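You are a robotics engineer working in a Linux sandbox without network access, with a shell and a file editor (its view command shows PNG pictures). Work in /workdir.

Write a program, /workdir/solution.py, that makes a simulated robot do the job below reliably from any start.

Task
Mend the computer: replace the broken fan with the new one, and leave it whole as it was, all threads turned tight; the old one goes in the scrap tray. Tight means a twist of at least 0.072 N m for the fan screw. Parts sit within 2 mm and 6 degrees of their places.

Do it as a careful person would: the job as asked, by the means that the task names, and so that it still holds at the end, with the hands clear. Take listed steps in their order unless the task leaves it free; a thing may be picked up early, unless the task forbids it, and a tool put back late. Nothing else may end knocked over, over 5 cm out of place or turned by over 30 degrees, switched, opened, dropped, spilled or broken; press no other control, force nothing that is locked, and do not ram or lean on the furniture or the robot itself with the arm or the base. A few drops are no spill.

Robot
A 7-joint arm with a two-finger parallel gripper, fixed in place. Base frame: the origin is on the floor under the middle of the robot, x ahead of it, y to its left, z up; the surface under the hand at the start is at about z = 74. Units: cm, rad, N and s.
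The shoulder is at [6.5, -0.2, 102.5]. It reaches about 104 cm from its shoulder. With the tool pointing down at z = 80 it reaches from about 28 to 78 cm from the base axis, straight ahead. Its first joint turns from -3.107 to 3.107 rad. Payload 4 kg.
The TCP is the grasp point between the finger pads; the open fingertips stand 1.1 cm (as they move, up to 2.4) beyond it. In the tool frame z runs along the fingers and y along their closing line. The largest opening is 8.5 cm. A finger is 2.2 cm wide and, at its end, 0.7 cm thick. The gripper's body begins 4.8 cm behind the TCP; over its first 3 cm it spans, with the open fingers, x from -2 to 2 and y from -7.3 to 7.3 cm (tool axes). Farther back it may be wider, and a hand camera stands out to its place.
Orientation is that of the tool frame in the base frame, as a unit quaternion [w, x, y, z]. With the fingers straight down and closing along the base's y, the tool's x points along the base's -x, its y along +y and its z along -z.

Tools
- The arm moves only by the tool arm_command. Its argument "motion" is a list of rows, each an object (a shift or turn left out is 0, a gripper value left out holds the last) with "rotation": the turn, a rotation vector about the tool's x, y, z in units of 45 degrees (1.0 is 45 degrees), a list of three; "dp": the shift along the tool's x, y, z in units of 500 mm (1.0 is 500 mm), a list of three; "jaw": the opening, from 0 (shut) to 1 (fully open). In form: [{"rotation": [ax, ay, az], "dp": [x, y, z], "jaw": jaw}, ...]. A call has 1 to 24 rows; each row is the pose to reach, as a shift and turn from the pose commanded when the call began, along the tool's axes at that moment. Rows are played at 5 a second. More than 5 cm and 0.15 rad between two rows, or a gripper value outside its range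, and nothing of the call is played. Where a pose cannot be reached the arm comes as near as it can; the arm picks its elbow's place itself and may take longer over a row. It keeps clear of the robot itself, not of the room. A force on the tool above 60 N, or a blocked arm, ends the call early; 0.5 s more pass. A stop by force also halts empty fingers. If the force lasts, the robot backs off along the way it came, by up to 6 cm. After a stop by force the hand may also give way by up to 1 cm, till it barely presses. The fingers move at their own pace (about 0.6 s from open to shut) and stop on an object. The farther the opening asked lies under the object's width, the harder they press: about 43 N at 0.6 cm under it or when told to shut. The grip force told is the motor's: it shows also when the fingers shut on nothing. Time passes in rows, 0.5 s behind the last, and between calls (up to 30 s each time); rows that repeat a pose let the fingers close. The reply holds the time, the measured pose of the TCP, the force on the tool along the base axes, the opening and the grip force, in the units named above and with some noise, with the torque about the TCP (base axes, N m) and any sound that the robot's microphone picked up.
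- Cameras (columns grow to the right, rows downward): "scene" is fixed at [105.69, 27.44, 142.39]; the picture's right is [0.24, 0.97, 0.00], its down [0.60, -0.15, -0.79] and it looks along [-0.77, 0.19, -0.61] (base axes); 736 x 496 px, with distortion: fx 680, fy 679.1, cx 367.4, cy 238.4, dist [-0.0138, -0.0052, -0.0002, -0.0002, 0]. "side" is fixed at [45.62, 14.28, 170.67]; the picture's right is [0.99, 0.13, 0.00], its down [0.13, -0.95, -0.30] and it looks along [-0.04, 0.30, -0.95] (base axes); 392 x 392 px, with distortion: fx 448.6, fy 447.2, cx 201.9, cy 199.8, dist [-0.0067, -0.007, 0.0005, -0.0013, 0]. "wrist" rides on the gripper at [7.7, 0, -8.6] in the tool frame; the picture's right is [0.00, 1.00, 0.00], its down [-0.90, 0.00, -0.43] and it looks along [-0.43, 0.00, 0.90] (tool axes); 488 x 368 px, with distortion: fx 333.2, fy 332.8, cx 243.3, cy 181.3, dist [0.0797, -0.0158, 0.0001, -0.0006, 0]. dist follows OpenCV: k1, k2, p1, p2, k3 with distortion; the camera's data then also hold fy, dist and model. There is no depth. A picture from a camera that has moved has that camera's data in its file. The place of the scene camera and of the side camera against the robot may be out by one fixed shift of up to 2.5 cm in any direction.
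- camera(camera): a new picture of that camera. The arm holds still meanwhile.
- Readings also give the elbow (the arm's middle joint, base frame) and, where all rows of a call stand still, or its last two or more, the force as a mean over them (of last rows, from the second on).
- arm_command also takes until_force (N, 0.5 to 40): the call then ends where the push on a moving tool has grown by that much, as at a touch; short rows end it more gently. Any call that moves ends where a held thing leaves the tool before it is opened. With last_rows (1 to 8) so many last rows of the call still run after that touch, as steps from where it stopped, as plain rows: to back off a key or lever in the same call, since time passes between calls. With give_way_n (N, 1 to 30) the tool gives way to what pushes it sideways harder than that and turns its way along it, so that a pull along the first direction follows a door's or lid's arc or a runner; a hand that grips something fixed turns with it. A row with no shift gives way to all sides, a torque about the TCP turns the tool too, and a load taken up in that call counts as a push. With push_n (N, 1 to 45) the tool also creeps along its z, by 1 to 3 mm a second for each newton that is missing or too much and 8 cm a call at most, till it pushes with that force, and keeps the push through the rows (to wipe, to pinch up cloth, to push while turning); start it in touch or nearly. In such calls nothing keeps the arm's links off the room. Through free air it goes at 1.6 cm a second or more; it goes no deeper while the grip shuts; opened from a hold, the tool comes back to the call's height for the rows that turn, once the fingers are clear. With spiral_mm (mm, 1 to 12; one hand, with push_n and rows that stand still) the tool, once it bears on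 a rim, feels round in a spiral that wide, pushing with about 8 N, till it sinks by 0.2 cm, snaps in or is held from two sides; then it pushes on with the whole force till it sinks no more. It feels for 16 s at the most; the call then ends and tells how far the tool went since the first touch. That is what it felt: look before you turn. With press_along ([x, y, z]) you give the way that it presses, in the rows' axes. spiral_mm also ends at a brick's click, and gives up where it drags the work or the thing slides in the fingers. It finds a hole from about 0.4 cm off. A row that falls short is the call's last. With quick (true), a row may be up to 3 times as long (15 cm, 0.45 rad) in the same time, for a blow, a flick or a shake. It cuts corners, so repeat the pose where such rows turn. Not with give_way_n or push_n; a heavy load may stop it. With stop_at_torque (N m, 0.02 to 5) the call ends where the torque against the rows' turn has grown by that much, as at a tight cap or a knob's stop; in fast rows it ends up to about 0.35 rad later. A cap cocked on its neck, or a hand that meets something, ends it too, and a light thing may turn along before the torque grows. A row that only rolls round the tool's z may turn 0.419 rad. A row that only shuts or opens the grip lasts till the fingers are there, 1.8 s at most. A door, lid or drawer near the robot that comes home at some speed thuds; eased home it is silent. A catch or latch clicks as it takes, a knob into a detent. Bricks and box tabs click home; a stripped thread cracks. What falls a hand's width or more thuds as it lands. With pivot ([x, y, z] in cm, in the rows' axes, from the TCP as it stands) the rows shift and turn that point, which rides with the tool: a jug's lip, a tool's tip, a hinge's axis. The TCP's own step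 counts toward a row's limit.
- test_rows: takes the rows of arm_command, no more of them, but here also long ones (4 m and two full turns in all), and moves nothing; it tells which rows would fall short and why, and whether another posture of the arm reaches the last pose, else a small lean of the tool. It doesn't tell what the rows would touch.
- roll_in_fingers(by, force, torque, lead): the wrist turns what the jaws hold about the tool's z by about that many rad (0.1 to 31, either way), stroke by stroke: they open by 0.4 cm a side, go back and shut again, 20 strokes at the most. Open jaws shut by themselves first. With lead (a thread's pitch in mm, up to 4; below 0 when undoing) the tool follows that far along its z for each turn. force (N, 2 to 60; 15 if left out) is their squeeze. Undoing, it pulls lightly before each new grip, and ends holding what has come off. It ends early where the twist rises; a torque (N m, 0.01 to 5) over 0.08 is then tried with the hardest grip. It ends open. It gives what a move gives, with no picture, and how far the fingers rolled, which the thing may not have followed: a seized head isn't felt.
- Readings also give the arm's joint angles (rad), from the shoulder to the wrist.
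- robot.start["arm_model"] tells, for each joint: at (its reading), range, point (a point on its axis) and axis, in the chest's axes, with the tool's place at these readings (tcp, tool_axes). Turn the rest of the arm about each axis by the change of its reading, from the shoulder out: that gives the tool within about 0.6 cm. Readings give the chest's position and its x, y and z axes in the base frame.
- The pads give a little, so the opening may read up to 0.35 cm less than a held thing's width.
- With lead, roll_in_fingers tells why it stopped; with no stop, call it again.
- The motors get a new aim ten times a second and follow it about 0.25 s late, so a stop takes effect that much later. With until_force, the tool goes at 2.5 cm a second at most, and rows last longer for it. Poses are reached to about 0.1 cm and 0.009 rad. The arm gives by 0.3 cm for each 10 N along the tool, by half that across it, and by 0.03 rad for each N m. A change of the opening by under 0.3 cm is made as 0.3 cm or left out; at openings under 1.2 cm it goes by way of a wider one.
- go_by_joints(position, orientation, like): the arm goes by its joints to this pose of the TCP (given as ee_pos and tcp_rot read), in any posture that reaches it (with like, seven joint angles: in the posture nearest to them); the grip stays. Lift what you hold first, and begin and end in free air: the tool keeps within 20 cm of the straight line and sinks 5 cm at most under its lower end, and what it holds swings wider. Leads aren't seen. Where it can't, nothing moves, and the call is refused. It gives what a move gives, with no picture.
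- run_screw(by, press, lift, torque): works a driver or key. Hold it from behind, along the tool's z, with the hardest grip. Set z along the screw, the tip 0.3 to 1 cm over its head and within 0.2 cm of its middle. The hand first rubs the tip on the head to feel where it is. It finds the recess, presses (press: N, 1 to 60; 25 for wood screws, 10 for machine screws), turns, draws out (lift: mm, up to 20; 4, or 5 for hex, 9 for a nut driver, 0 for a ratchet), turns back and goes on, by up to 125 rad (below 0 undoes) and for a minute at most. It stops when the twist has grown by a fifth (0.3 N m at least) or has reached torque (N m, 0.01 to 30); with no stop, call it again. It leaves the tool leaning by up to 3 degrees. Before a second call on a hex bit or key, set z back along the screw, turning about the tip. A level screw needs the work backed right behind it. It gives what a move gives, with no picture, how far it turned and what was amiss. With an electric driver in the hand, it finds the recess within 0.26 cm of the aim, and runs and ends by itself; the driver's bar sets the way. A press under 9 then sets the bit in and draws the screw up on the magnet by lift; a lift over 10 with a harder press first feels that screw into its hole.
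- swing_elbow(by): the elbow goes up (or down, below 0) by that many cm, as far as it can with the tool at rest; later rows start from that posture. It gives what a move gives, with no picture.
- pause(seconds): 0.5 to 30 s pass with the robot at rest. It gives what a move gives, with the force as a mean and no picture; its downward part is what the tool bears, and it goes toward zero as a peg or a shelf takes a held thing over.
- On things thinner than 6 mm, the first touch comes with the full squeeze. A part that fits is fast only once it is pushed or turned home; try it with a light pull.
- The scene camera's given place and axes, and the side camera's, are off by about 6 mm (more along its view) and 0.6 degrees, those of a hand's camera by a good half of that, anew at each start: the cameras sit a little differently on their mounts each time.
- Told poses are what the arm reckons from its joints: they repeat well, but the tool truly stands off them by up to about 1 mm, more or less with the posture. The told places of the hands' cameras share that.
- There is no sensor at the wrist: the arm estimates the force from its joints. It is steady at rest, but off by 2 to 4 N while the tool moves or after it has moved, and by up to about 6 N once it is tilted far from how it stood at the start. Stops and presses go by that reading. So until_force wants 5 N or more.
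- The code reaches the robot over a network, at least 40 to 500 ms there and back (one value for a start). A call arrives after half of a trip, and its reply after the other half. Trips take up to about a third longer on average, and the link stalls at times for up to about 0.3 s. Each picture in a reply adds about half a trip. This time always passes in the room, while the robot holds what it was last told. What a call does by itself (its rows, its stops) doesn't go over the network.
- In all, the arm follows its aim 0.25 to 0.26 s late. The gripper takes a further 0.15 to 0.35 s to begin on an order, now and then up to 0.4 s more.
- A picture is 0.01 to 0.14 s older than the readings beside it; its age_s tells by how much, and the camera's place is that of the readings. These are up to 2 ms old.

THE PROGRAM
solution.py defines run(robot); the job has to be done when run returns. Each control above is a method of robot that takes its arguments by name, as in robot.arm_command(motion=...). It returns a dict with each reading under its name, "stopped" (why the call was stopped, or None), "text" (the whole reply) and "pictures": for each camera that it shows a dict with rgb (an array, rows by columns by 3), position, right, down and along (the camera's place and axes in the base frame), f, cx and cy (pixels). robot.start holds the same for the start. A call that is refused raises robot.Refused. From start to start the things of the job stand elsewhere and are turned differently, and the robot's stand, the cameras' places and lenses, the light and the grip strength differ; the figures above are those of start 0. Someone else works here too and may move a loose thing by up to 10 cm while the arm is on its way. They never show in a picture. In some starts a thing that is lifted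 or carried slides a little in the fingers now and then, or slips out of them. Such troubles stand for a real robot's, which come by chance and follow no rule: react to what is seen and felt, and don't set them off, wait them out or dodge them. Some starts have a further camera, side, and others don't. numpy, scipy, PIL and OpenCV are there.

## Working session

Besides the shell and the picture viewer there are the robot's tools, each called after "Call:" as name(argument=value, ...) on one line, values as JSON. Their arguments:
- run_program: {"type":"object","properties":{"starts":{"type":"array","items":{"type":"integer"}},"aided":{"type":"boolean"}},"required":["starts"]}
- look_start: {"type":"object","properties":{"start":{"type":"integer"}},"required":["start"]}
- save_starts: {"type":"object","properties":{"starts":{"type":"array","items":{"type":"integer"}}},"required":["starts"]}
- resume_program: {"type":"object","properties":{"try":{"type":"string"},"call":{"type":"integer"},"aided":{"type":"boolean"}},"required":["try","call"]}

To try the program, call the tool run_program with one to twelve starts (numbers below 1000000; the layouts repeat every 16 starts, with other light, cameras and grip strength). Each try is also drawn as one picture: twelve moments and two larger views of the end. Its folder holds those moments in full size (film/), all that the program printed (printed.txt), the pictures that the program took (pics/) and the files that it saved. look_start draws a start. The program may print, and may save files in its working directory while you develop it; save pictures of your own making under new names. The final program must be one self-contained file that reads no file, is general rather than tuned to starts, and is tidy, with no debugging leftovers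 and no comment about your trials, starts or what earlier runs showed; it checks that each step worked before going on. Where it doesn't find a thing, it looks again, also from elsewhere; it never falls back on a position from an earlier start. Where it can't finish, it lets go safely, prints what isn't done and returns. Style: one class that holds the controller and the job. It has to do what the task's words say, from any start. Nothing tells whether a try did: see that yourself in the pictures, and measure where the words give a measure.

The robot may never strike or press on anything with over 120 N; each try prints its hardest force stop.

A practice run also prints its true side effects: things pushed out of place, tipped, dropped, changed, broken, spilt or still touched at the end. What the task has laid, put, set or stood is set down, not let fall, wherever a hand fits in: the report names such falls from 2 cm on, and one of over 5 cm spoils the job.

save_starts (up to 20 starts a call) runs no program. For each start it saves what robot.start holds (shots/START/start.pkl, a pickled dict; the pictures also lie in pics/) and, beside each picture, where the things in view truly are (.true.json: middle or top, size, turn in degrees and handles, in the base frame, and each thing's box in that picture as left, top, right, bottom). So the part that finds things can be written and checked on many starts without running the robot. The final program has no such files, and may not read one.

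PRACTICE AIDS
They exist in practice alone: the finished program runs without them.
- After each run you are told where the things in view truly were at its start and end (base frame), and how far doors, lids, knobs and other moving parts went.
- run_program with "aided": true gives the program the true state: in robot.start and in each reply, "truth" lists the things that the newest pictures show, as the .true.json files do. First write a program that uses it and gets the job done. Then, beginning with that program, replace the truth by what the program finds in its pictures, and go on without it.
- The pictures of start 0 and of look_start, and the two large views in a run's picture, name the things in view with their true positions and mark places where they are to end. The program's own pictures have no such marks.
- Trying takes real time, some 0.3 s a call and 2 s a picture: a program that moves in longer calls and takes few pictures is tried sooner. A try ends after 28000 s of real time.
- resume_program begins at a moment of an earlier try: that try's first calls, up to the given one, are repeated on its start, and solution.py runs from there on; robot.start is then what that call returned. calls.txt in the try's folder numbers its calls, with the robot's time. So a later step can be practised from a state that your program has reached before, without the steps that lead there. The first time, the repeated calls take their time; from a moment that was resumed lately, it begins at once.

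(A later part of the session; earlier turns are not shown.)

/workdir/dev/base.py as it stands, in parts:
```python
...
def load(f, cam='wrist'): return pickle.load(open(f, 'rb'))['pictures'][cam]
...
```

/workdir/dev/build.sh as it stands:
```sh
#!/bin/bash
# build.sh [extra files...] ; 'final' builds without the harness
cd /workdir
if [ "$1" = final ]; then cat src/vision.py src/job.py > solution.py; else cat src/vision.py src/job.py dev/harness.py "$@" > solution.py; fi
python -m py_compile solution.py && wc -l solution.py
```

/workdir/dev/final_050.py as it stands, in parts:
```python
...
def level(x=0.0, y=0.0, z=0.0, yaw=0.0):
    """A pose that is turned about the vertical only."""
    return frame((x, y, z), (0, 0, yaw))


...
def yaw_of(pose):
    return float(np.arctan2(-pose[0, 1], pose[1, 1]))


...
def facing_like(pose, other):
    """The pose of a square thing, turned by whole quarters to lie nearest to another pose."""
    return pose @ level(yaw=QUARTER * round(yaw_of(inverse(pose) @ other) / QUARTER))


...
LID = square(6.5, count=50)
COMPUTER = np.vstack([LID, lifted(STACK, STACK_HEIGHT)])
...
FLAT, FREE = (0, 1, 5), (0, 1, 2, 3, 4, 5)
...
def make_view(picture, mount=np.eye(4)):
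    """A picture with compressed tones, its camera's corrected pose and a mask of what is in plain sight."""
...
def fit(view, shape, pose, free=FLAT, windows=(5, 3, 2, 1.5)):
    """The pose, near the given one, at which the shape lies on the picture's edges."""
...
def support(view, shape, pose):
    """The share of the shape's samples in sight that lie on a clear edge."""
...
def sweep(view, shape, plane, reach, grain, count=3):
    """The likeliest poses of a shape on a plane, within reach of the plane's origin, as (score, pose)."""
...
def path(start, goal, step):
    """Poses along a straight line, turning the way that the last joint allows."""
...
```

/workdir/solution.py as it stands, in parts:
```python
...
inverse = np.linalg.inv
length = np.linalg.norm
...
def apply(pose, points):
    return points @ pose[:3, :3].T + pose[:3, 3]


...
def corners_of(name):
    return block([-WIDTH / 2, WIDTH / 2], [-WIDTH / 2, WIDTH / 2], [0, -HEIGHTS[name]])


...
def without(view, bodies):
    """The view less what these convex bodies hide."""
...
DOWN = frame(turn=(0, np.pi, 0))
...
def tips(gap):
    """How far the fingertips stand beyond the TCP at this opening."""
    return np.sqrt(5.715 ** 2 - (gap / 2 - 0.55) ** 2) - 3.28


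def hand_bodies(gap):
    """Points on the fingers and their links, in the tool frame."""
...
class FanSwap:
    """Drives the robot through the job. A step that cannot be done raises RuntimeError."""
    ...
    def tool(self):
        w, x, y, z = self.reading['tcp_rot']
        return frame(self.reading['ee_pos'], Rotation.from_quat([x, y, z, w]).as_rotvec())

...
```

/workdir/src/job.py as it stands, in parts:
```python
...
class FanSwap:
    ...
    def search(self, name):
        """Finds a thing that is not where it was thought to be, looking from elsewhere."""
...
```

Call:
run_program(starts=[1012,1013,1014,1015,20480,31337,44442,57003,68108,79005,812350,923455])

```text
start 1012: the program ran to its end; ended at 996 s after 343 calls; force stops 0; side effects: none; picture: runs/053_start1012/film.png
truly, at the start (base frame, cm): new fan middle [25.6, 40.8, 74.7], turned -90.0 degrees; finger guard middle [50.0, 42.9, 80.3], turned 0.0 degrees; fan screw middle [47.6, 40.4, 79.5], turned 0.0 degrees; fan screw middle [52.5, 45.3, 79.5], turned 0.0 degrees; broken fan middle [50.0, 42.9, 79.1], turned 0.0 degrees; scrap tray top [33.2, 52.7, 74.4], turned 19.0 degrees; mini computer middle [50.0, 42.9, 77.2], turned 0.0 degrees; scrap tray middle [33.2, 52.7, 75.1], turned 19.0 degrees
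truly, at the end (base frame, cm): new fan middle [50.1, 43.0, 79.1], turned -90.0 degrees; finger guard middle [50.1, 42.9, 80.3], turned 0.0 degrees; fan screw middle [47.6, 40.5, 79.5], turned 102.0 degrees; fan screw middle [52.5, 45.4, 79.5], turned 91.0 degrees; broken fan middle [33.1, 52.5, 75.1], turned 18.0 degrees; scrap tray top [33.2, 52.7, 74.4], turned 19.0 degrees; scrap tray middle [33.2, 52.7, 75.1], turned 19.0 degrees; leaflet middle [36.7, 74.8, 87.3], turned 5.0 degrees; mini computer middle [50.0, 43.0, 77.2], turned 0.0 degrees; yellow cross screwdriver middle [66.9, 36.4, 75.5], turned 31.0 degrees
The new fan is fitted, its screws are tight and the old one lies in the tray.

start 1013: the program ran to its end; ended at 1047 s after 342 calls; force stops 0; side effects: none; picture: runs/053_start1013/film.png
truly, at the start (base frame, cm): new fan middle [19.1, 50.9, 74.7], turned -85.0 degrees; finger guard middle [45.0, 42.9, 80.3], turned 0.0 degrees; fan screw middle [42.6, 40.4, 79.5], turned 0.0 degrees; fan screw middle [47.5, 45.3, 79.5], turned 0.0 degrees; broken fan middle [45.0, 42.9, 79.1], turned 0.0 degrees; scrap tray top [30.3, 54.6, 74.4], turned -7.0 degrees; mini computer middle [45.0, 42.9, 77.2], turned 0.0 degrees; yellow cross screwdriver middle [61.3, 38.2, 75.5], turned 31.0 degrees
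truly, at the end (base frame, cm): new fan middle [44.8, 39.2, 79.1], turned -90.0 degrees; finger guard middle [44.8, 39.1, 80.3], turned 0.0 degrees; fan screw middle [42.3, 36.7, 79.5], turned 145.0 degrees; fan screw middle [47.3, 41.6, 79.5], turned 136.0 degrees; broken fan middle [30.4, 54.8, 75.1], turned 83.0 degrees; scrap tray top [30.3, 54.6, 74.4], turned -7.0 degrees; scrap tray middle [30.3, 54.6, 75.1], turned -7.0 degrees; leaflet middle [41.9, 72.6, 87.3], turned -1.0 degrees; mini computer middle [44.8, 39.2, 77.2], turned 0.0 degrees; yellow cross screwdriver middle [61.3, 38.2, 75.5], turned 31.0 degrees
The new fan is fitted, its screws are tight and the old one lies in the tray.

start 1014: the program ran to its end; ended at 1008 s after 372 calls; force stops 0; side effects: none; picture: runs/053_start1014/film.png
truly, at the start (base frame, cm): new fan middle [33.1, 40.0, 74.7], turned 107.0 degrees; finger guard middle [45.0, 37.9, 80.3], turned 0.0 degrees; fan screw middle [42.6, 35.4, 79.5], turned 0.0 degrees; fan screw middle [47.5, 40.3, 79.5], turned 0.0 degrees; broken fan middle [45.0, 37.9, 79.1], turned 0.0 degrees; scrap tray top [19.8, 42.7, 74.4], turned 91.0 degrees; mini computer middle [45.0, 37.9, 77.2], turned 0.0 degrees; yellow cross screwdriver middle [62.6, 32.9, 75.5], turned 32.0 degrees; scrap tray middle [19.8, 42.7, 75.1], turned 91.0 degrees; leaflet middle [43.6, 66.2, 87.3], turned -4.0 degrees
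truly, at the end (base frame, cm): new fan middle [45.0, 38.1, 79.1], turned 90.0 degrees; finger guard middle [45.0, 38.0, 80.3], turned 0.0 degrees; fan screw middle [42.6, 35.6, 79.5], turned 162.0 degrees; fan screw middle [47.5, 40.5, 79.5], turned 155.0 degrees; broken fan middle [20.1, 42.7, 75.1], turned 92.0 degrees; scrap tray top [19.8, 42.7, 74.4], turned 91.0 degrees; scrap tray middle [19.8, 42.7, 75.1], turned 91.0 degrees; mini computer middle [45.0, 38.1, 77.2], turned 0.0 degrees; leaflet middle [43.6, 66.2, 87.3], turned -4.0 degrees
The new fan is fitted, its screws are tight and the old one lies in the tray.

start 1015: the program ran to its end; ended at 879 s after 319 calls; force stops 0; side effects: none; picture: runs/053_start1015/film.png
truly, at the start (base frame, cm): new fan middle [33.1, 38.4, 74.7], turned -80.0 degrees; finger guard middle [55.0, 42.9, 80.3], turned 0.0 degrees; fan screw middle [52.6, 40.4, 79.5], turned 0.0 degrees; fan screw middle [57.5, 45.3, 79.5], turned 0.0 degrees; broken fan middle [55.0, 42.9, 79.1], turned 0.0 degrees; scrap tray top [37.3, 50.6, 74.4], turned -18.0 degrees; mini computer middle [55.0, 42.9, 77.2], turned 0.0 degrees; scrap tray middle [37.3, 50.6, 75.1], turned -18.0 degrees
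truly, at the end (base frame, cm): new fan middle [55.0, 43.0, 79.1], turned -91.0 degrees; finger guard middle [54.9, 42.9, 80.3], turned 0.0 degrees; fan screw middle [52.5, 40.5, 79.5], turned 89.0 degrees; fan screw middle [57.4, 45.4, 79.5], turned 135.0 degrees; broken fan middle [37.1, 50.7, 75.1], turned 72.0 degrees; scrap tray top [37.3, 50.6, 74.4], turned -18.0 degrees; scrap tray middle [37.3, 50.6, 75.1], turned -18.0 degrees; mini computer middle [54.9, 43.0, 77.2], turned -1.0 degrees; leaflet middle [51.9, 78.5, 87.3], turned 3.0 degrees; yellow cross screwdriver middle [72.0, 37.6, 75.5], turned 25.0 degrees
The new fan is fitted, its screws are tight and the old one lies in the tray.

start 20480: the program ran to its end; ended at 912 s after 341 calls; force stops 0; side effects: none; picture: runs/053_start20480/film.png
truly, at the start (base frame, cm): new fan middle [31.6, 34.4, 74.7], turned -76.0 degrees; finger guard middle [55.0, 42.9, 80.3], turned 0.0 degrees; fan screw middle [52.6, 40.4, 79.5], turned 0.0 degrees; fan screw middle [57.5, 45.3, 79.5], turned 0.0 degrees; broken fan middle [55.0, 42.9, 79.1], turned 0.0 degrees; scrap tray top [37.5, 57.7, 74.4], turned -18.0 degrees; scrap tray middle [37.5, 57.7, 75.1], turned -18.0 degrees; mini computer middle [55.0, 42.9, 77.2], turned 0.0 degrees
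truly, at the end (base frame, cm): new fan middle [55.0, 43.1, 79.1], turned -90.0 degrees; finger guard middle [55.0, 43.0, 80.3], turned 0.0 degrees; fan screw middle [52.5, 40.6, 79.5], turned 111.0 degrees; fan screw middle [57.4, 45.5, 79.5], turned 152.0 degrees; broken fan middle [37.7, 57.5, 75.1], turned 72.0 degrees; scrap tray top [37.5, 57.7, 74.4], turned -18.0 degrees; scrap tray middle [37.5, 57.7, 75.1], turned -18.0 degrees; leaflet middle [48.2, 79.1, 87.3], turned 2.0 degrees; mini computer middle [55.0, 43.0, 77.2], turned 0.0 degrees
The new fan is fitted, its screws are tight and the old one lies in the tray.

start 31337: the program ran to its end; ended at 1034 s after 343 calls; force stops 0; side effects: none; picture: runs/053_start31337/film.png
truly, at the start (base frame, cm): new fan middle [29.5, 37.2, 74.7], turned -95.0 degrees; finger guard middle [50.0, 42.9, 80.3], turned 0.0 degrees; fan screw middle [47.6, 40.4, 79.5], turned 0.0 degrees; fan screw middle [52.5, 45.3, 79.5], turned 0.0 degrees; broken fan middle [50.0, 42.9, 79.1], turned 0.0 degrees; scrap tray top [29.3, 52.0, 74.4], turned -6.0 degrees; scrap tray middle [29.3, 52.0, 75.1], turned -6.0 degrees
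truly, at the end (base frame, cm): new fan middle [50.1, 43.0, 79.1], turned 180.0 degrees; finger guard middle [50.1, 42.9, 80.3], turned 0.0 degrees; fan screw middle [47.6, 40.5, 79.5], turned 155.0 degrees; fan screw middle [52.5, 45.4, 79.5], turned 134.0 degrees; broken fan middle [29.1, 52.2, 75.1], turned 84.0 degrees; scrap tray top [29.4, 52.0, 74.4], turned -6.0 degrees; scrap tray middle [29.4, 52.0, 75.1], turned -6.0 degrees; mini computer middle [50.1, 42.9, 77.2], turned 0.0 degrees; leaflet middle [49.1, 77.9, 87.3], turned -3.0 degrees; yellow cross screwdriver middle [67.5, 37.4, 75.5], turned 25.0 degrees
The new fan is fitted, its screws are tight and the old one lies in the tray.

start 44442: the program ran to its end; ended at 907 s after 349 calls; force stops 0; side effects: none; picture: runs/053_start44442/film.png
truly, at the start (base frame, cm): new fan middle [30.4, 29.8, 74.7], turned 25.0 degrees; finger guard middle [45.0, 37.9, 80.3], turned 0.0 degrees; fan screw middle [42.6, 35.4, 79.5], turned 0.0 degrees; fan screw middle [47.5, 40.3, 79.5], turned 0.0 degrees; broken fan middle [45.0, 37.9, 79.1], turned 0.0 degrees; scrap tray top [25.4, 47.5, 74.4], turned -82.0 degrees; scrap tray middle [25.4, 47.5, 75.1], turned -82.0 degrees; mini computer middle [45.0, 37.9, 77.2], turned 0.0 degrees
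truly, at the end (base frame, cm): new fan middle [45.0, 38.0, 79.1], turned 0.0 degrees; finger guard middle [45.0, 37.9, 80.3], turned 0.0 degrees; fan screw middle [42.5, 35.5, 79.5], turned 157.0 degrees; fan screw middle [47.4, 40.4, 79.5], turned 137.0 degrees; broken fan middle [25.3, 47.3, 75.1], turned 8.0 degrees; scrap tray top [25.4, 47.5, 74.4], turned -82.0 degrees; scrap tray middle [25.4, 47.5, 75.1], turned -82.0 degrees; mini computer middle [45.0, 37.9, 77.2], turned 0.0 degrees; leaflet middle [48.9, 71.3, 87.3], turned 18.0 degrees; yellow cross screwdriver middle [61.4, 32.8, 75.5], turned 28.0 degrees
The new fan is fitted, its screws are tight and the old one lies in the tray.

start 57003: the program ran to its end; ended at 897 s after 338 calls; force stops 0; side effects: none; picture: runs/053_start57003/film.png
truly, at the start (base frame, cm): new fan middle [26.5, 38.2, 74.7], turned 108.0 degrees; finger guard middle [40.0, 47.9, 80.3], turned 0.0 degrees; fan screw middle [37.6, 45.4, 79.5], turned 0.0 degrees; fan screw middle [42.5, 50.3, 79.5], turned 0.0 degrees; broken fan middle [40.0, 47.9, 79.1], turned 0.0 degrees; scrap tray top [24.0, 56.5, 74.4], turned -24.0 degrees; yellow cross screwdriver middle [58.0, 42.4, 75.5], turned 36.0 degrees; mini computer middle [40.0, 47.9, 77.2], turned 0.0 degrees
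truly, at the end (base frame, cm): new fan middle [40.0, 48.0, 79.1], turned 90.0 degrees; finger guard middle [39.9, 47.9, 80.3], turned 0.0 degrees; fan screw middle [37.5, 45.5, 79.5], turned 145.0 degrees; fan screw middle [42.4, 50.4, 79.5], turned 136.0 degrees; broken fan middle [24.2, 56.5, 75.1], turned 66.0 degrees; scrap tray top [24.0, 56.5, 74.4], turned -24.0 degrees; scrap tray middle [24.0, 56.5, 75.1], turned -24.0 degrees; mini computer middle [40.0, 47.9, 77.2], turned 0.0 degrees; leaflet middle [36.3, 80.5, 87.3], turned -13.0 degrees; yellow cross screwdriver middle [58.0, 42.4, 75.5], turned 36.0 degrees
The new fan is fitted, its screws are tight and the old one lies in the tray.

start 68108: the program ran to its end; ended at 1000 s after 339 calls; force stops 0; side effects: none; picture: runs/053_start68108/film.png
truly, at the start (base frame, cm): new fan middle [25.0, 35.6, 74.7], turned 178.0 degrees; finger guard middle [45.0, 42.9, 80.3], turned 0.0 degrees; fan screw middle [42.6, 40.4, 79.5], turned 0.0 degrees; fan screw middle [47.5, 45.3, 79.5], turned 0.0 degrees; broken fan middle [45.0, 42.9, 79.1], turned 0.0 degrees; scrap tray top [26.0, 51.5, 74.4], turned -27.0 degrees; mini computer middle [45.0, 42.9, 77.2], turned 0.0 degrees; yellow cross screwdriver middle [62.1, 38.0, 75.5], turned 35.0 degrees; scrap tray middle [26.0, 51.5, 75.1], turned -27.0 degrees
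truly, at the end (base frame, cm): new fan middle [45.1, 43.0, 79.1], turned 180.0 degrees; finger guard middle [45.1, 42.9, 80.3], turned 0.0 degrees; fan screw middle [42.6, 40.5, 79.5], turned 100.0 degrees; fan screw middle [47.6, 45.4, 79.5], turned 110.0 degrees; broken fan middle [26.0, 51.4, 75.1], turned 63.0 degrees; scrap tray top [26.0, 51.5, 74.4], turned -27.0 degrees; scrap tray middle [26.0, 51.5, 75.1], turned -27.0 degrees; mini computer middle [45.1, 42.9, 77.2], turned 0.0 degrees; leaflet middle [49.0, 76.0, 87.3], turned 14.0 degrees; yellow cross screwdriver middle [62.1, 38.0, 75.5], turned 35.0 degrees
The new fan is fitted, its screws are tight and the old one lies in the tray.

start 79005: the program ran to its end; ended at 1022 s after 346 calls; force stops 0; side effects: none; picture: runs/053_start79005/film.png
truly, at the start (base frame, cm): new fan middle [39.6, 40.0, 74.7], turned -134.0 degrees; finger guard middle [55.0, 47.9, 80.3], turned 0.0 degrees; fan screw middle [52.6, 45.4, 79.5], turned 0.0 degrees; fan screw middle [57.5, 50.3, 79.5], turned 0.0 degrees; broken fan middle [55.0, 47.9, 79.1], turned 0.0 degrees; scrap tray top [36.2, 52.5, 74.4], turned 82.0 degrees; scrap tray middle [36.2, 52.5, 75.1], turned 82.0 degrees
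truly, at the end (base frame, cm): new fan middle [55.1, 47.9, 79.1], turned 180.0 degrees; finger guard middle [55.1, 47.9, 80.3], turned 0.0 degrees; fan screw middle [52.6, 45.5, 79.5], turned 152.0 degrees; fan screw middle [57.5, 50.3, 79.5], turned 139.0 degrees; broken fan middle [36.5, 52.6, 75.1], turned 81.0 degrees; scrap tray top [36.2, 52.5, 74.4], turned 82.0 degrees; scrap tray middle [36.2, 52.5, 75.1], turned 82.0 degrees; mini computer middle [55.1, 47.9, 77.2], turned 0.0 degrees; leaflet middle [66.1, 68.7, 87.3], turned 6.0 degrees; yellow cross screwdriver middle [72.0, 43.4, 75.5], turned 28.0 degrees
The new fan is fitted, its screws are tight and the old one lies in the tray.

start 812350: the program ran to its end; ended at 902 s after 325 calls; force stops 0; side effects: none; picture: runs/053_start812350/film.png
truly, at the start (base frame, cm): new fan middle [27.6, 33.3, 74.7], turned 21.0 degrees; finger guard middle [45.0, 37.9, 80.3], turned 0.0 degrees; fan screw middle [42.6, 35.4, 79.5], turned 0.0 degrees; fan screw middle [47.5, 40.3, 79.5], turned 0.0 degrees; broken fan middle [45.0, 37.9, 79.1], turned 0.0 degrees; scrap tray top [28.3, 46.7, 74.4], turned -13.0 degrees; scrap tray middle [28.3, 46.7, 75.1], turned -13.0 degrees; mini computer middle [45.0, 37.9, 77.2], turned 0.0 degrees; leaflet middle [44.4, 70.6, 87.3], turned 15.0 degrees
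truly, at the end (base frame, cm): new fan middle [45.0, 38.0, 79.1], turned 0.0 degrees; finger guard middle [44.9, 37.9, 80.3], turned 0.0 degrees; fan screw middle [42.4, 35.5, 79.5], turned 131.0 degrees; fan screw middle [47.4, 40.4, 79.5], turned 135.0 degrees; broken fan middle [28.5, 46.9, 75.1], turned 77.0 degrees; scrap tray top [28.3, 46.7, 74.4], turned -13.0 degrees; scrap tray middle [28.3, 46.7, 75.1], turned -13.0 degrees; mini computer middle [44.9, 38.0, 77.2], turned 0.0 degrees; leaflet middle [44.4, 70.6, 87.3], turned 15.0 degrees; yellow cross screwdriver middle [66.0, 33.1, 75.5], turned 39.0 degrees
The new fan is fitted, its screws are tight and the old one lies in the tray.

start 923455: the program ran to its end; ended at 942 s after 347 calls; force stops 0; side effects: none; picture: runs/053_start923455/film.png
truly, at the start (base frame, cm): new fan middle [23.5, 30.4, 74.7], turned -105.0 degrees; finger guard middle [45.0, 37.9, 80.3], turned 0.0 degrees; fan screw middle [42.6, 35.4, 79.5], turned 0.0 degrees; fan screw middle [47.5, 40.3, 79.5], turned 0.0 degrees; broken fan middle [45.0, 37.9, 79.1], turned 0.0 degrees; scrap tray top [24.4, 43.6, 74.4], turned 7.0 degrees; scrap tray middle [24.4, 43.6, 75.1], turned 7.0 degrees; mini computer middle [45.0, 37.9, 77.2], turned 0.0 degrees
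truly, at the end (base frame, cm): new fan middle [45.1, 38.0, 79.1], turned 180.0 degrees; finger guard middle [45.1, 37.9, 80.3], turned 0.0 degrees; fan screw middle [42.6, 35.5, 79.5], turned 148.0 degrees; fan screw middle [47.5, 40.4, 79.5], turned 155.0 degrees; broken fan middle [24.4, 43.5, 75.1], turned 7.0 degrees; scrap tray top [24.4, 43.6, 74.4], turned 7.0 degrees; scrap tray middle [24.4, 43.6, 75.1], turned 7.0 degrees; mini computer middle [45.0, 38.0, 77.2], turned 0.0 degrees; leaflet middle [40.2, 73.1, 87.3], turned 19.0 degrees
The new fan is fitted, its screws are tight and the old one lies in the tray.
```

View /workdir/runs/053_start1013/film.png

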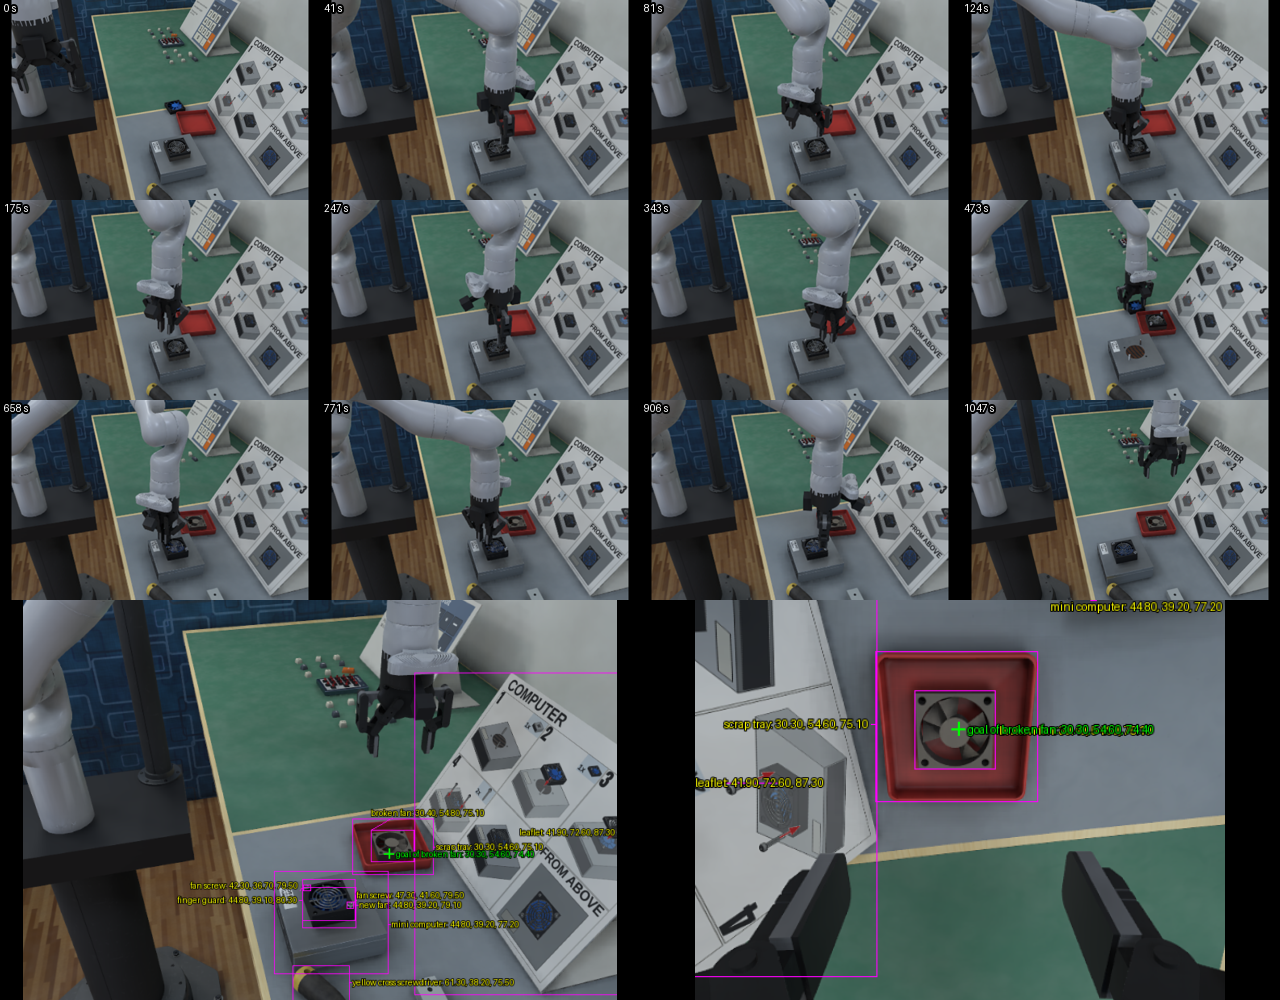

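```bash
cd /workdir && ls runs/053_start1013 runs/053_start1013/pics | tr '\n' ' ' | sed 's/[0-9]*_[a-z]*\.json //g'; echo; head -32 runs/053_start1013/calls.txt | tr '\n' ';'; echo; f=$(ls runs/053_start1013/pics/*.json | head -3 | tail -1); cat $f | cut -c1-600
```

```text
runs/053_start1013: calls.txt film film.png pics printed.txt solution.py  runs/053_start1013/pics: 000_scene.png 000_side.png 000_wrist.png 006_wrist.png 010_wrist.png 014_wrist.png 018_wrist.png 022_wrist.png 026_wrist.png 038_wrist.png 082_wrist.png 108_wrist.png 146_wrist.png 170_wrist.png 173_wrist.png 175_wrist.png 180_wrist.png 183_wrist.png 187_wrist.png 192_wrist.png 195_wrist.png 197_wrist.png 203_wrist.png 205_wrist.png 208_wrist.png 214_wrist.png 217_wrist.png 219_wrist.png 225_wrist.png 227_wrist.png 229_wrist.png 231_wrist.png 234_wrist.png 240_wrist.png 241_wrist.png 277_wrist.png 311_wrist.png 344_wrist.png 377_wrist.png 380_wrist.png 391_wrist.png 394_wrist.png 397_wrist.png 
1 5.8 s swing_elbow;2 11.6 s arm_command;3 15.6 s arm_command;4 16.0 s camera;5 18.1 s swing_elbow;6 20.7 s arm_command;7 21.2 s camera;8 24.9 s swing_elbow;9 26.1 s arm_command;10 26.6 s camera;11 29.9 s swing_elbow;12 33.5 s arm_command;13 34.0 s camera;14 37.4 s swing_elbow;15 41.2 s arm_command;16 41.7 s camera;17 45.5 s swing_elbow;18 49.0 s arm_command;19 49.5 s camera;20 53.9 s arm_command;21 57.6 s arm_command;22 61.4 s arm_command;23 63.1 s swing_elbow;24 68.9 s arm_command;25 73.1 s arm_command;26 75.1 s arm_command;27 75.6 s camera;28 78.6 s swing_elbow;29 81.0 s arm_command;30 83.2 s arm_command;31 88.0 s arm_command;32 89.4 s arm_command;
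{"position": [36.05, 13.8, 113.74], "right": [0.0002, 1.0, -0.0013], "down": [0.9035, 0.0004, 0.4285], "along": [0.4285, -0.0012, -0.9035], "f": 333.2, "cx": 243.3, "cy": 181.3, "fy": 332.8, "dist": [0.0797, -0.0158, 0.0001, -0.0006, 0], "model": "radial", "age_s": 0.029}
```

```bash
cd /workdir && cat > dev/track.py <<'EOF'
import sys,glob,json,numpy as np
from PIL import Image
sys.path.insert(0,'/workdir')
exec(open('/workdir/dev/final_050.py').read())
for d in sys.argv[2:]:
    x,y=map(float,sys.argv[1].split(','))
    last=level(x,y,78.4); out=[]
    for f in sorted(glob.glob(d+'/pics/*_wrist.png'))[1:]:
        p=json.load(open(f[:-4]+'.json')); p['rgb']=np.array(Image.open(f).convert('RGB'))
        v=make_view(p)
        c=sweep(v,LID,level(*last[:2,3],78.4),5,0.1)
        pose=facing_like(fit(v,LID,c[0][1]),last)
        if support(v,LID,pose)>0.45:
            last=pose; out.append('%s:(%.1f %.1f %.0f)'%(f.split('/')[-1][:3],*pose[:2,3],np.degrees(yaw_of(pose))))
    print(d,' '.join(out))
EOF
python dev/track.py 45,42.9 runs/053_start1013; awk 'NR>=26' runs/053_start1013/calls.txt | grep -v arm_command | tr '\n' ';' | sed 's/swing_elbow/sw/g; s/camera/cam/g' | cut -c1-1500
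```

```text
runs/053_start1013 006:(45.1 42.6 0) 010:(44.9 42.9 0) 014:(44.9 42.8 0) 018:(44.8 43.1 0) 022:(44.7 42.8 0) 026:(44.9 42.7 0) 203:(44.5 42.7 -0) 205:(44.5 42.7 -0) 225:(44.7 42.5 -0) 227:(44.7 42.3 0) 229:(44.8 42.5 0) 231:(44.6 42.6 0) 240:(44.7 42.5 0) 241:(44.7 42.5 0) 344:(44.3 42.4 -0)
27 75.6 s cam;28 78.6 s sw;55 175.1 s sw;58 180.0 s cam;59 182.8 s sw;76 238.1 s sw;79 244.1 s cam;80 246.8 s sw;107 343.5 s sw;110 348.3 s cam;111 350.9 s sw;128 407.7 s sw;131 412.7 s cam;132 414.6 s sw;134 418.7 s cam;136 421.4 s cam;140 429.7 s cam;143 438.7 s cam;146 449.8 s cam;149 457.6 s sw;151 459.2 s cam;152 461.7 s sw;154 464.4 s cam;156 467.4 s cam;161 480.9 s cam;163 484.9 s cam;166 495.5 s cam;169 502.7 s sw;171 506.9 s cam;172 509.9 s sw;174 514.0 s cam;176 516.7 s cam;181 529.9 s cam;183 534.9 s cam;185 539.4 s cam;187 543.9 s cam;190 553.0 s cam;193 560.2 s sw;195 561.8 s cam;196 563.6 s cam;197 566.0 s sw;225 668.1 s sw;229 679.4 s cam;230 683.1 s sw;256 776.7 s sw;260 788.3 s cam;261 791.5 s sw;287 885.3 s sw;291 896.5 s cam;292 899.6 s sw;318 995.7 s sw;322 1007.1 s cam;324 1010.0 s cam;333 1031.9 s sw;335 1033.6 s cam;336 1035.8 s sw;338 1037.5 s cam;339 1040.0 s sw;341 1044.2 s cam;
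```

```bash
cd /workdir && python - <<'EOF'
from PIL import Image, ImageDraw
import json
names=['026','038','082','108','146','170','195','241','277','311','344','377']
S=Image.new('RGB',(4*325,3*245))
for i,n in enumerate(names):
    im=Image.open(f'runs/053_start1013/pics/{n}_wrist.png').convert('RGB').resize((325,245))
    p=json.load(open(f'runs/053_start1013/pics/{n}_wrist.json'))
    ImageDraw.Draw(im).text((3,3),f"{n} {p['position']}",fill=(255,255,0))
    S.paste(im,((i%4)*325,(i//4)*245))
S.save('dev/out.png')
EOF
cat > dev/track2.py <<'EOF'
import sys,glob,json,numpy as np
from PIL import Image
exec(open('/workdir/dev/final_050.py').read())
for d in sys.argv[2:]:
    x,y=map(float,sys.argv[1].split(','))
    last=level(x,y,78.4); out=[]
    for f in sorted(glob.glob(d+'/pics/*_wrist.png'))[1:]:
        p=json.load(open(f[:-4]+'.json')); p['rgb']=np.array(Image.open(f).convert('RGB'))
        v=make_view(p)
        c=sweep(v,COMPUTER,level(*last[:2,3],78.4),5,0.1)
        pose=facing_like(fit(v,COMPUTER,c[0][1],FREE),last)
        if support(v,COMPUTER,pose)>0.5:
            last=pose; out.append('%s:(%.1f %.1f %.0f)'%(f.split('/')[-1][:3],*pose[:2,3],np.degrees(yaw_of(pose))))
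    print(d,' '.join(out))
EOF
python dev/track2.py 45,42.9 runs/053_start1013
```

```text
runs/053_start1013 006:(45.1 42.8 0) 010:(45.0 42.9 0) 014:(45.0 42.9 0) 018:(44.8 43.0 0) 022:(44.7 42.8 0) 026:(44.9 42.7 0) 038:(45.0 42.9 0) 082:(44.9 42.7 0) 108:(44.9 42.7 0) 146:(44.7 42.6 0) 173:(44.8 42.5 0) 175:(44.7 42.6 0) 234:(44.7 42.6 0) 240:(44.7 42.6 0) 241:(44.8 42.6 0) 277:(44.6 42.5 -1) 311:(44.5 42.4 -1) 344:(44.3 42.4 -0) 377:(44.3 42.3 -0) 380:(44.3 42.3 -0) 391:(44.8 39.2 0) 394:(44.8 39.2 0)
```

View /workdir/dev/out.png

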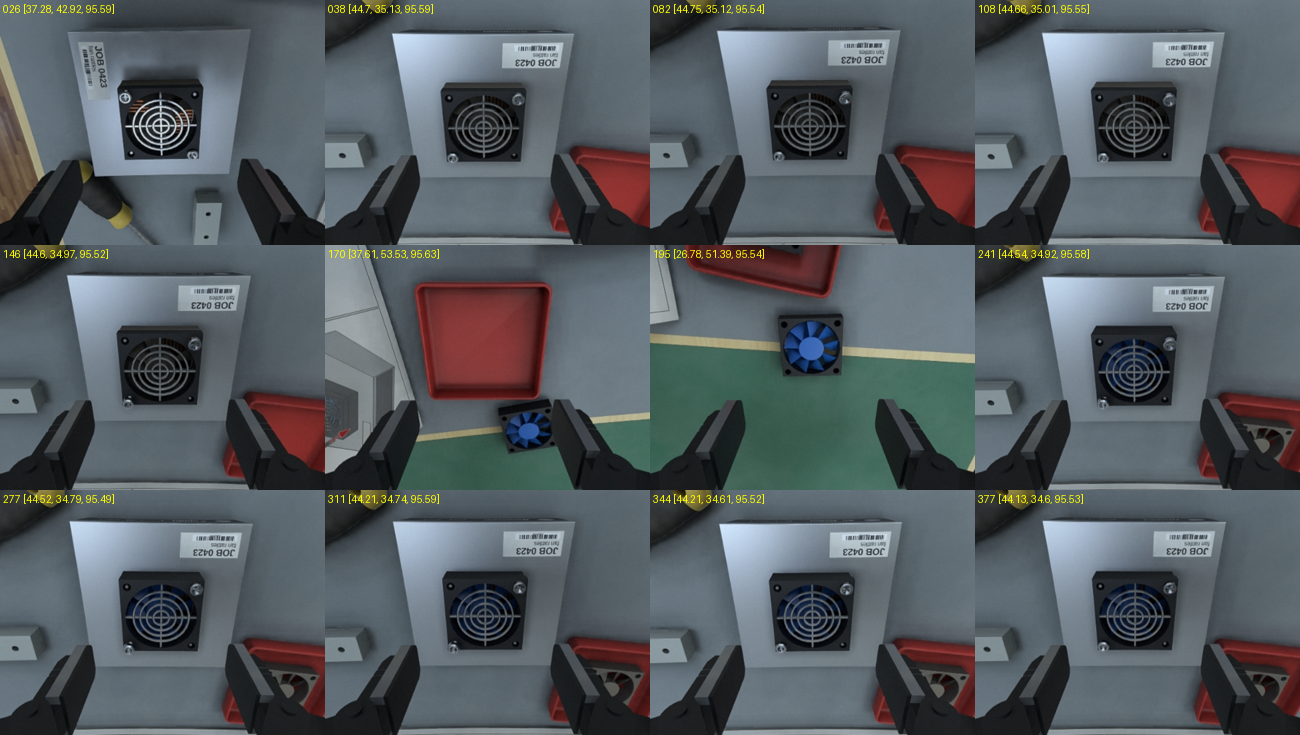

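```bash
cd /workdir && sed -n '320,336p' runs/053_start1013/calls.txt | tr '\n' ';'; echo; for n in 377 380 391 394; do cut -c1-60 runs/053_start1013/pics/${n}_wrist.json; done; cat > dev/r6.py <<'EOF'
def run(robot):
    s = robot.start
    print(s['text'][:700])
    print([(t['name'], t['centre'], t['yaw']) for t in robot.camera(camera='wrist')['truth'] if t['name'] in ('mini computer', 'finger guard')])
EOF
dev/build.sh dev/r6.py
```

```text
320 1004.4 s arm_command;321 1006.7 s arm_command;322 1007.1 s camera;323 1009.5 s arm_command;324 1010.0 s camera;325 1013.6 s arm_command;326 1016.0 s arm_command;327 1021.2 s arm_command;328 1023.2 s arm_command;329 1024.5 s arm_command;330 1025.8 s arm_command;331 1027.6 s arm_command;332 1030.0 s arm_command;333 1031.9 s swing_elbow;334 1033.1 s arm_command;335 1033.6 s camera;336 1035.8 s swing_elbow;
{"position": [44.13, 34.6, 95.53], "right": [-1.0, -0.0017, 
{"position": [44.07, 34.49, 92.48], "right": [-1.0, 0.0063, 
{"position": [44.69, 31.34, 95.52], "right": [-1.0, 0.0021, 
{"position": [44.58, 31.38, 95.55], "right": [-1.0, 0.0017, 
991 solution.py
```

Call:
resume_program(try="runs/053_start1013", call=331, aided=true)

```text
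start 1013: the program ran to its end; ended at 1029 s after 1 calls; force stops 0; side effects: none; picture: runs/054_start1013/film.png
truly, at the start (base frame, cm): new fan middle [19.1, 50.9, 74.7], turned -85.0 degrees; finger guard middle [45.0, 42.9, 80.3], turned 0.0 degrees; fan screw middle [42.6, 40.4, 79.5], turned 0.0 degrees; fan screw middle [47.5, 45.3, 79.5], turned 0.0 degrees; broken fan middle [45.0, 42.9, 79.1], turned 0.0 degrees; scrap tray top [30.3, 54.6, 74.4], turned -7.0 degrees; mini computer middle [45.0, 42.9, 77.2], turned 0.0 degrees; yellow cross screwdriver middle [61.3, 38.2, 75.5], turned 31.0 degrees
truly, at the end (base frame, cm): new fan middle [44.8, 39.2, 79.1], turned -90.0 degrees; finger guard middle [44.8, 39.1, 80.3], turned 0.0 degrees; fan screw middle [42.3, 36.7, 79.5], turned 145.0 degrees; fan screw middle [47.3, 41.6, 79.5], turned 136.0 degrees; broken fan middle [30.4, 54.8, 75.1], turned 83.0 degrees; scrap tray top [30.3, 54.6, 74.4], turned -7.0 degrees; mini computer middle [44.8, 39.2, 77.2], turned 0.0 degrees; yellow cross screwdriver middle [61.3, 38.2, 75.5], turned 31.0 degrees; scrap tray middle [30.3, 54.6, 75.1], turned -7.0 degrees; leaflet middle [41.9, 72.6, 87.3], turned -1.0 degrees
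time: 1027.6
ee_pos: [44.68, 39.05, 80.45]
tcp_rot: [0.0, -0.706, 0.708, -0.001]
contact_force: [-0.5, -0.4, -0.1]
mean force: [-0.14, -0.46, -0.08]
moment: [-0.02, 0.17, 0.27]
finger_gap: 7.4
finger_force: 0.0
joint angles: [1.101, 0.866, 0.564, 1.457, -0.515, 0.967, -1.977]
elbow: [21.2, 28.51, 129.5]
joints allow a turn about the tool's z of: [1.396, -6.109]
chest position: [-0.0, 0.01, 102.47]
chest axes: [[1.0, 0.0, 0.0], [0.0, 1.0, 0.0], [0.0, 0.0, 1.0]]
[('finger guard', [44.8, 39.1, 80.3], 0.0), ('mini computer', [44.8, 39.2, 77.2], 0.0)]
```

```bash
cd /workdir && cp dev/final_050.py solution.py && cat > dev/t14.py <<'EOF'
import json,numpy as np
from PIL import Image
exec(open('/workdir/dev/final_050.py').read())
d='runs/053_start1013/pics/'
CAM=np.eye(4); CAM[:3,:3]=np.c_[[0,1,0],[-.9035,0,-.4285],[-.4285,0,.9035]]; CAM[:3,3]=[7.7,0,-8.6]
def ps(p): return None if p is None else '(%.2f %.2f y%.1f)'%(*p[:2,3],np.degrees(yaw_of(p)))
c=FanSwap.__new__(FanSwap); c.shapes={'computer':LID}
S=Image.new('RGB',(4*325,2*245))
for i,n in enumerate(['203','205','208','214','225','227','229','231']):
    p=json.load(open(d+n+'_wrist.json')); im=Image.open(d+n+'_wrist.png').convert('RGB'); p['rgb']=np.array(im)
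    S.paste(im.resize((325,245)),((i%4)*325,(i//4)*245))
    v=make_view(p); tool=v['pose']@inverse(CAM)
    name='new fan' if int(n)<215 else 'guard'
    ih=level(z=tips(6)-(1.3 if name!='guard' else .75))@DOWN
    view=without(v,[apply(tool,b) for b in hand_bodies(6)+[apply(ih,corners_of(name))]])
    out=[]
    for reach in (12,3):
        plane=level(44.75,42.55,78.4)
        grain=length(plane[:3,3]-v['pose'][:3,3])/v['f']*1.8
        for s,q in sweep(view,LID,plane,reach,grain):
            q=fit(view,LID,q); out.append('%s %.2f/%.2f'%(ps(facing_like(q,plane)),s,support(view,LID,q)))
        out.append('|')
    print(n,np.round(tool[:3,3],2),' '.join(out))
S.save('dev/out.png')
EOF
python dev/t14.py
```

```text
203 [44.48 42.47 83.44] (44.53 42.72 y-0.0) 0.41/0.66 (44.53 38.91 y-0.1) 0.30/0.71 (46.14 42.72 y-0.2) 0.22/0.28 | (44.53 42.72 y-0.0) 0.41/0.66 (46.14 42.72 y-0.2) 0.22/0.28 (47.72 42.71 y-0.2) 0.21/0.42 |
205 [44.41 42.52 82.85] (44.52 42.58 y0.0) 0.50/0.68 (46.05 42.71 y-0.2) 0.27/0.30 (47.65 42.71 y-0.2) 0.27/0.43 | (44.52 42.58 y0.0) 0.50/0.68 (46.05 42.71 y-0.2) 0.27/0.30 (47.65 42.71 y-0.2) 0.27/0.43 |
208 [44.48 42.49 80.5 ] (44.52 42.57 y0.0) 0.42/0.55 (44.52 44.23 y0.0) 0.20/0.35 (47.40 42.62 y0.0) 0.20/0.01 | (44.52 42.57 y0.0) 0.42/0.55 (44.52 44.23 y0.0) 0.20/0.35 (47.40 42.62 y0.0) 0.20/0.01 |
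214 [44.56 42.51 86.92] (44.69 42.55 y0.2) 0.53/0.69 (44.68 46.04 y0.0) 0.29/0.51 (44.69 40.64 y0.1) 0.29/0.35 | (44.69 42.55 y0.2) 0.53/0.69 (44.69 40.64 y0.1) 0.29/0.35 (44.68 44.95 y0.1) 0.29/0.44 |
225 [44.52 42.55 85.15] (44.68 42.56 y0.2) 0.49/0.57 (44.70 39.66 y0.1) 0.25/0.43 (44.68 46.04 y0.1) 0.25/0.33 | (44.68 42.56 y0.2) 0.49/0.57 (44.70 39.66 y0.1) 0.25/0.43 (44.67 44.95 y0.2) 0.25/0.41 |
227 [44.56 39.43 85.16] (44.65 42.52 y0.2) 0.40/0.51 (44.67 44.88 y-0.2) 0.22/0.22 (42.97 42.34 y0.1) 0.22/0.46 | (44.65 42.52 y0.2) 0.40/0.51 (44.67 44.88 y-0.2) 0.22/0.22 (42.97 42.34 y0.1) 0.22/0.46 |
229 [44.55 41.78 85.15] (44.65 42.53 y0.2) 0.41/0.70 (43.01 42.52 y0.2) 0.22/0.39 (44.65 44.92 y0.2) 0.22/0.31 | (44.65 42.53 y0.2) 0.41/0.70 (43.01 42.52 y0.2) 0.22/0.39 (44.65 44.92 y0.2) 0.22/0.31 |
231 [44.56 42.75 84.11] (44.64 42.57 y0.2) 0.50/0.69 (44.79 39.11 y-0.0) 0.27/0.44 (44.75 40.85 y0.0) 0.27/0.09 | (44.64 42.57 y0.2) 0.50/0.69 (44.75 39.64 y-0.0) 0.27/0.13 (44.64 44.96 y0.1) 0.26/0.29 |
```

View /workdir/dev/out.png

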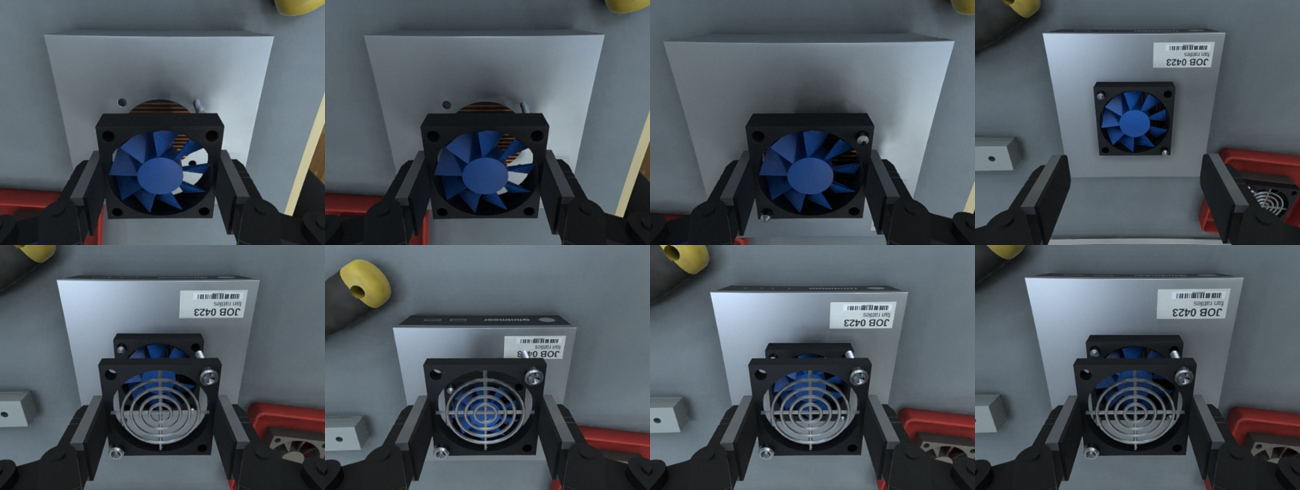

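```bash
cd /workdir && python - <<'EOF'
import re,glob,numpy as np,collections
sup=collections.defaultdict(list); none=collections.Counter(); jumps=[]
for d in sorted(glob.glob('runs/0[34]*')):
    try: L=open(d+'/log.txt').read().split('\n')
    except OSError: continue
    for l in L:
        m=re.search(r'spot\((computer|tray), view, \[1:\((\S+) (\S+) .*\)\], (12|3|2|4)(, n3)?\) -> (None|\((\S+) (\S+) .* sup (\S+))',l)
        if m:
            k=(m[1],m[4])
            if m[6]=='None': none[k]+=1
            else:
                sup[k].append(float(m[9]))
                j=np.hypot(float(m[2])-float(m[7]),float(m[3])-float(m[8]))
                if j>1.3 and m[1]=='computer' and '049' not in d: jumps.append((d[5:],m[4],round(j,1),m[9]))
for k,v in sup.items(): print(k,len(v),'none',none[k],np.percentile(v,[0,1,5,25,50]).round(2))
print(jumps)
EOF
```

```text
('computer', '4') 529 none 6 [0.5  0.63 0.81 0.92 0.97]
('tray', '4') 68 none 0 [0.72 0.73 0.75 0.88 0.94]
('tray', '12') 62 none 0 [0.7  0.71 0.84 0.97 1.  ]
('tray', '2') 92 none 0 [0.72 0.75 0.75 0.82 0.96]
('computer', '12') 115 none 0 [0.64 0.81 0.83 0.94 0.96]
('computer', '2') 157 none 0 [0.59 0.69 0.83 0.93 0.97]
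('computer', '3') 133 none 1 [0.59 0.59 0.7  0.93 0.95]
('tray', '3') 6 none 0 [0.97 0.97 0.97 0.97 0.98]
[('035_start8', '4', np.float64(1.4), '1.00'), ('035_start8', '4', np.float64(1.5), '1.00'), ('042_start64', '3', np.float64(2.4), '0.69'), ('042_start64', '3', np.float64(2.3), '0.64')]
```

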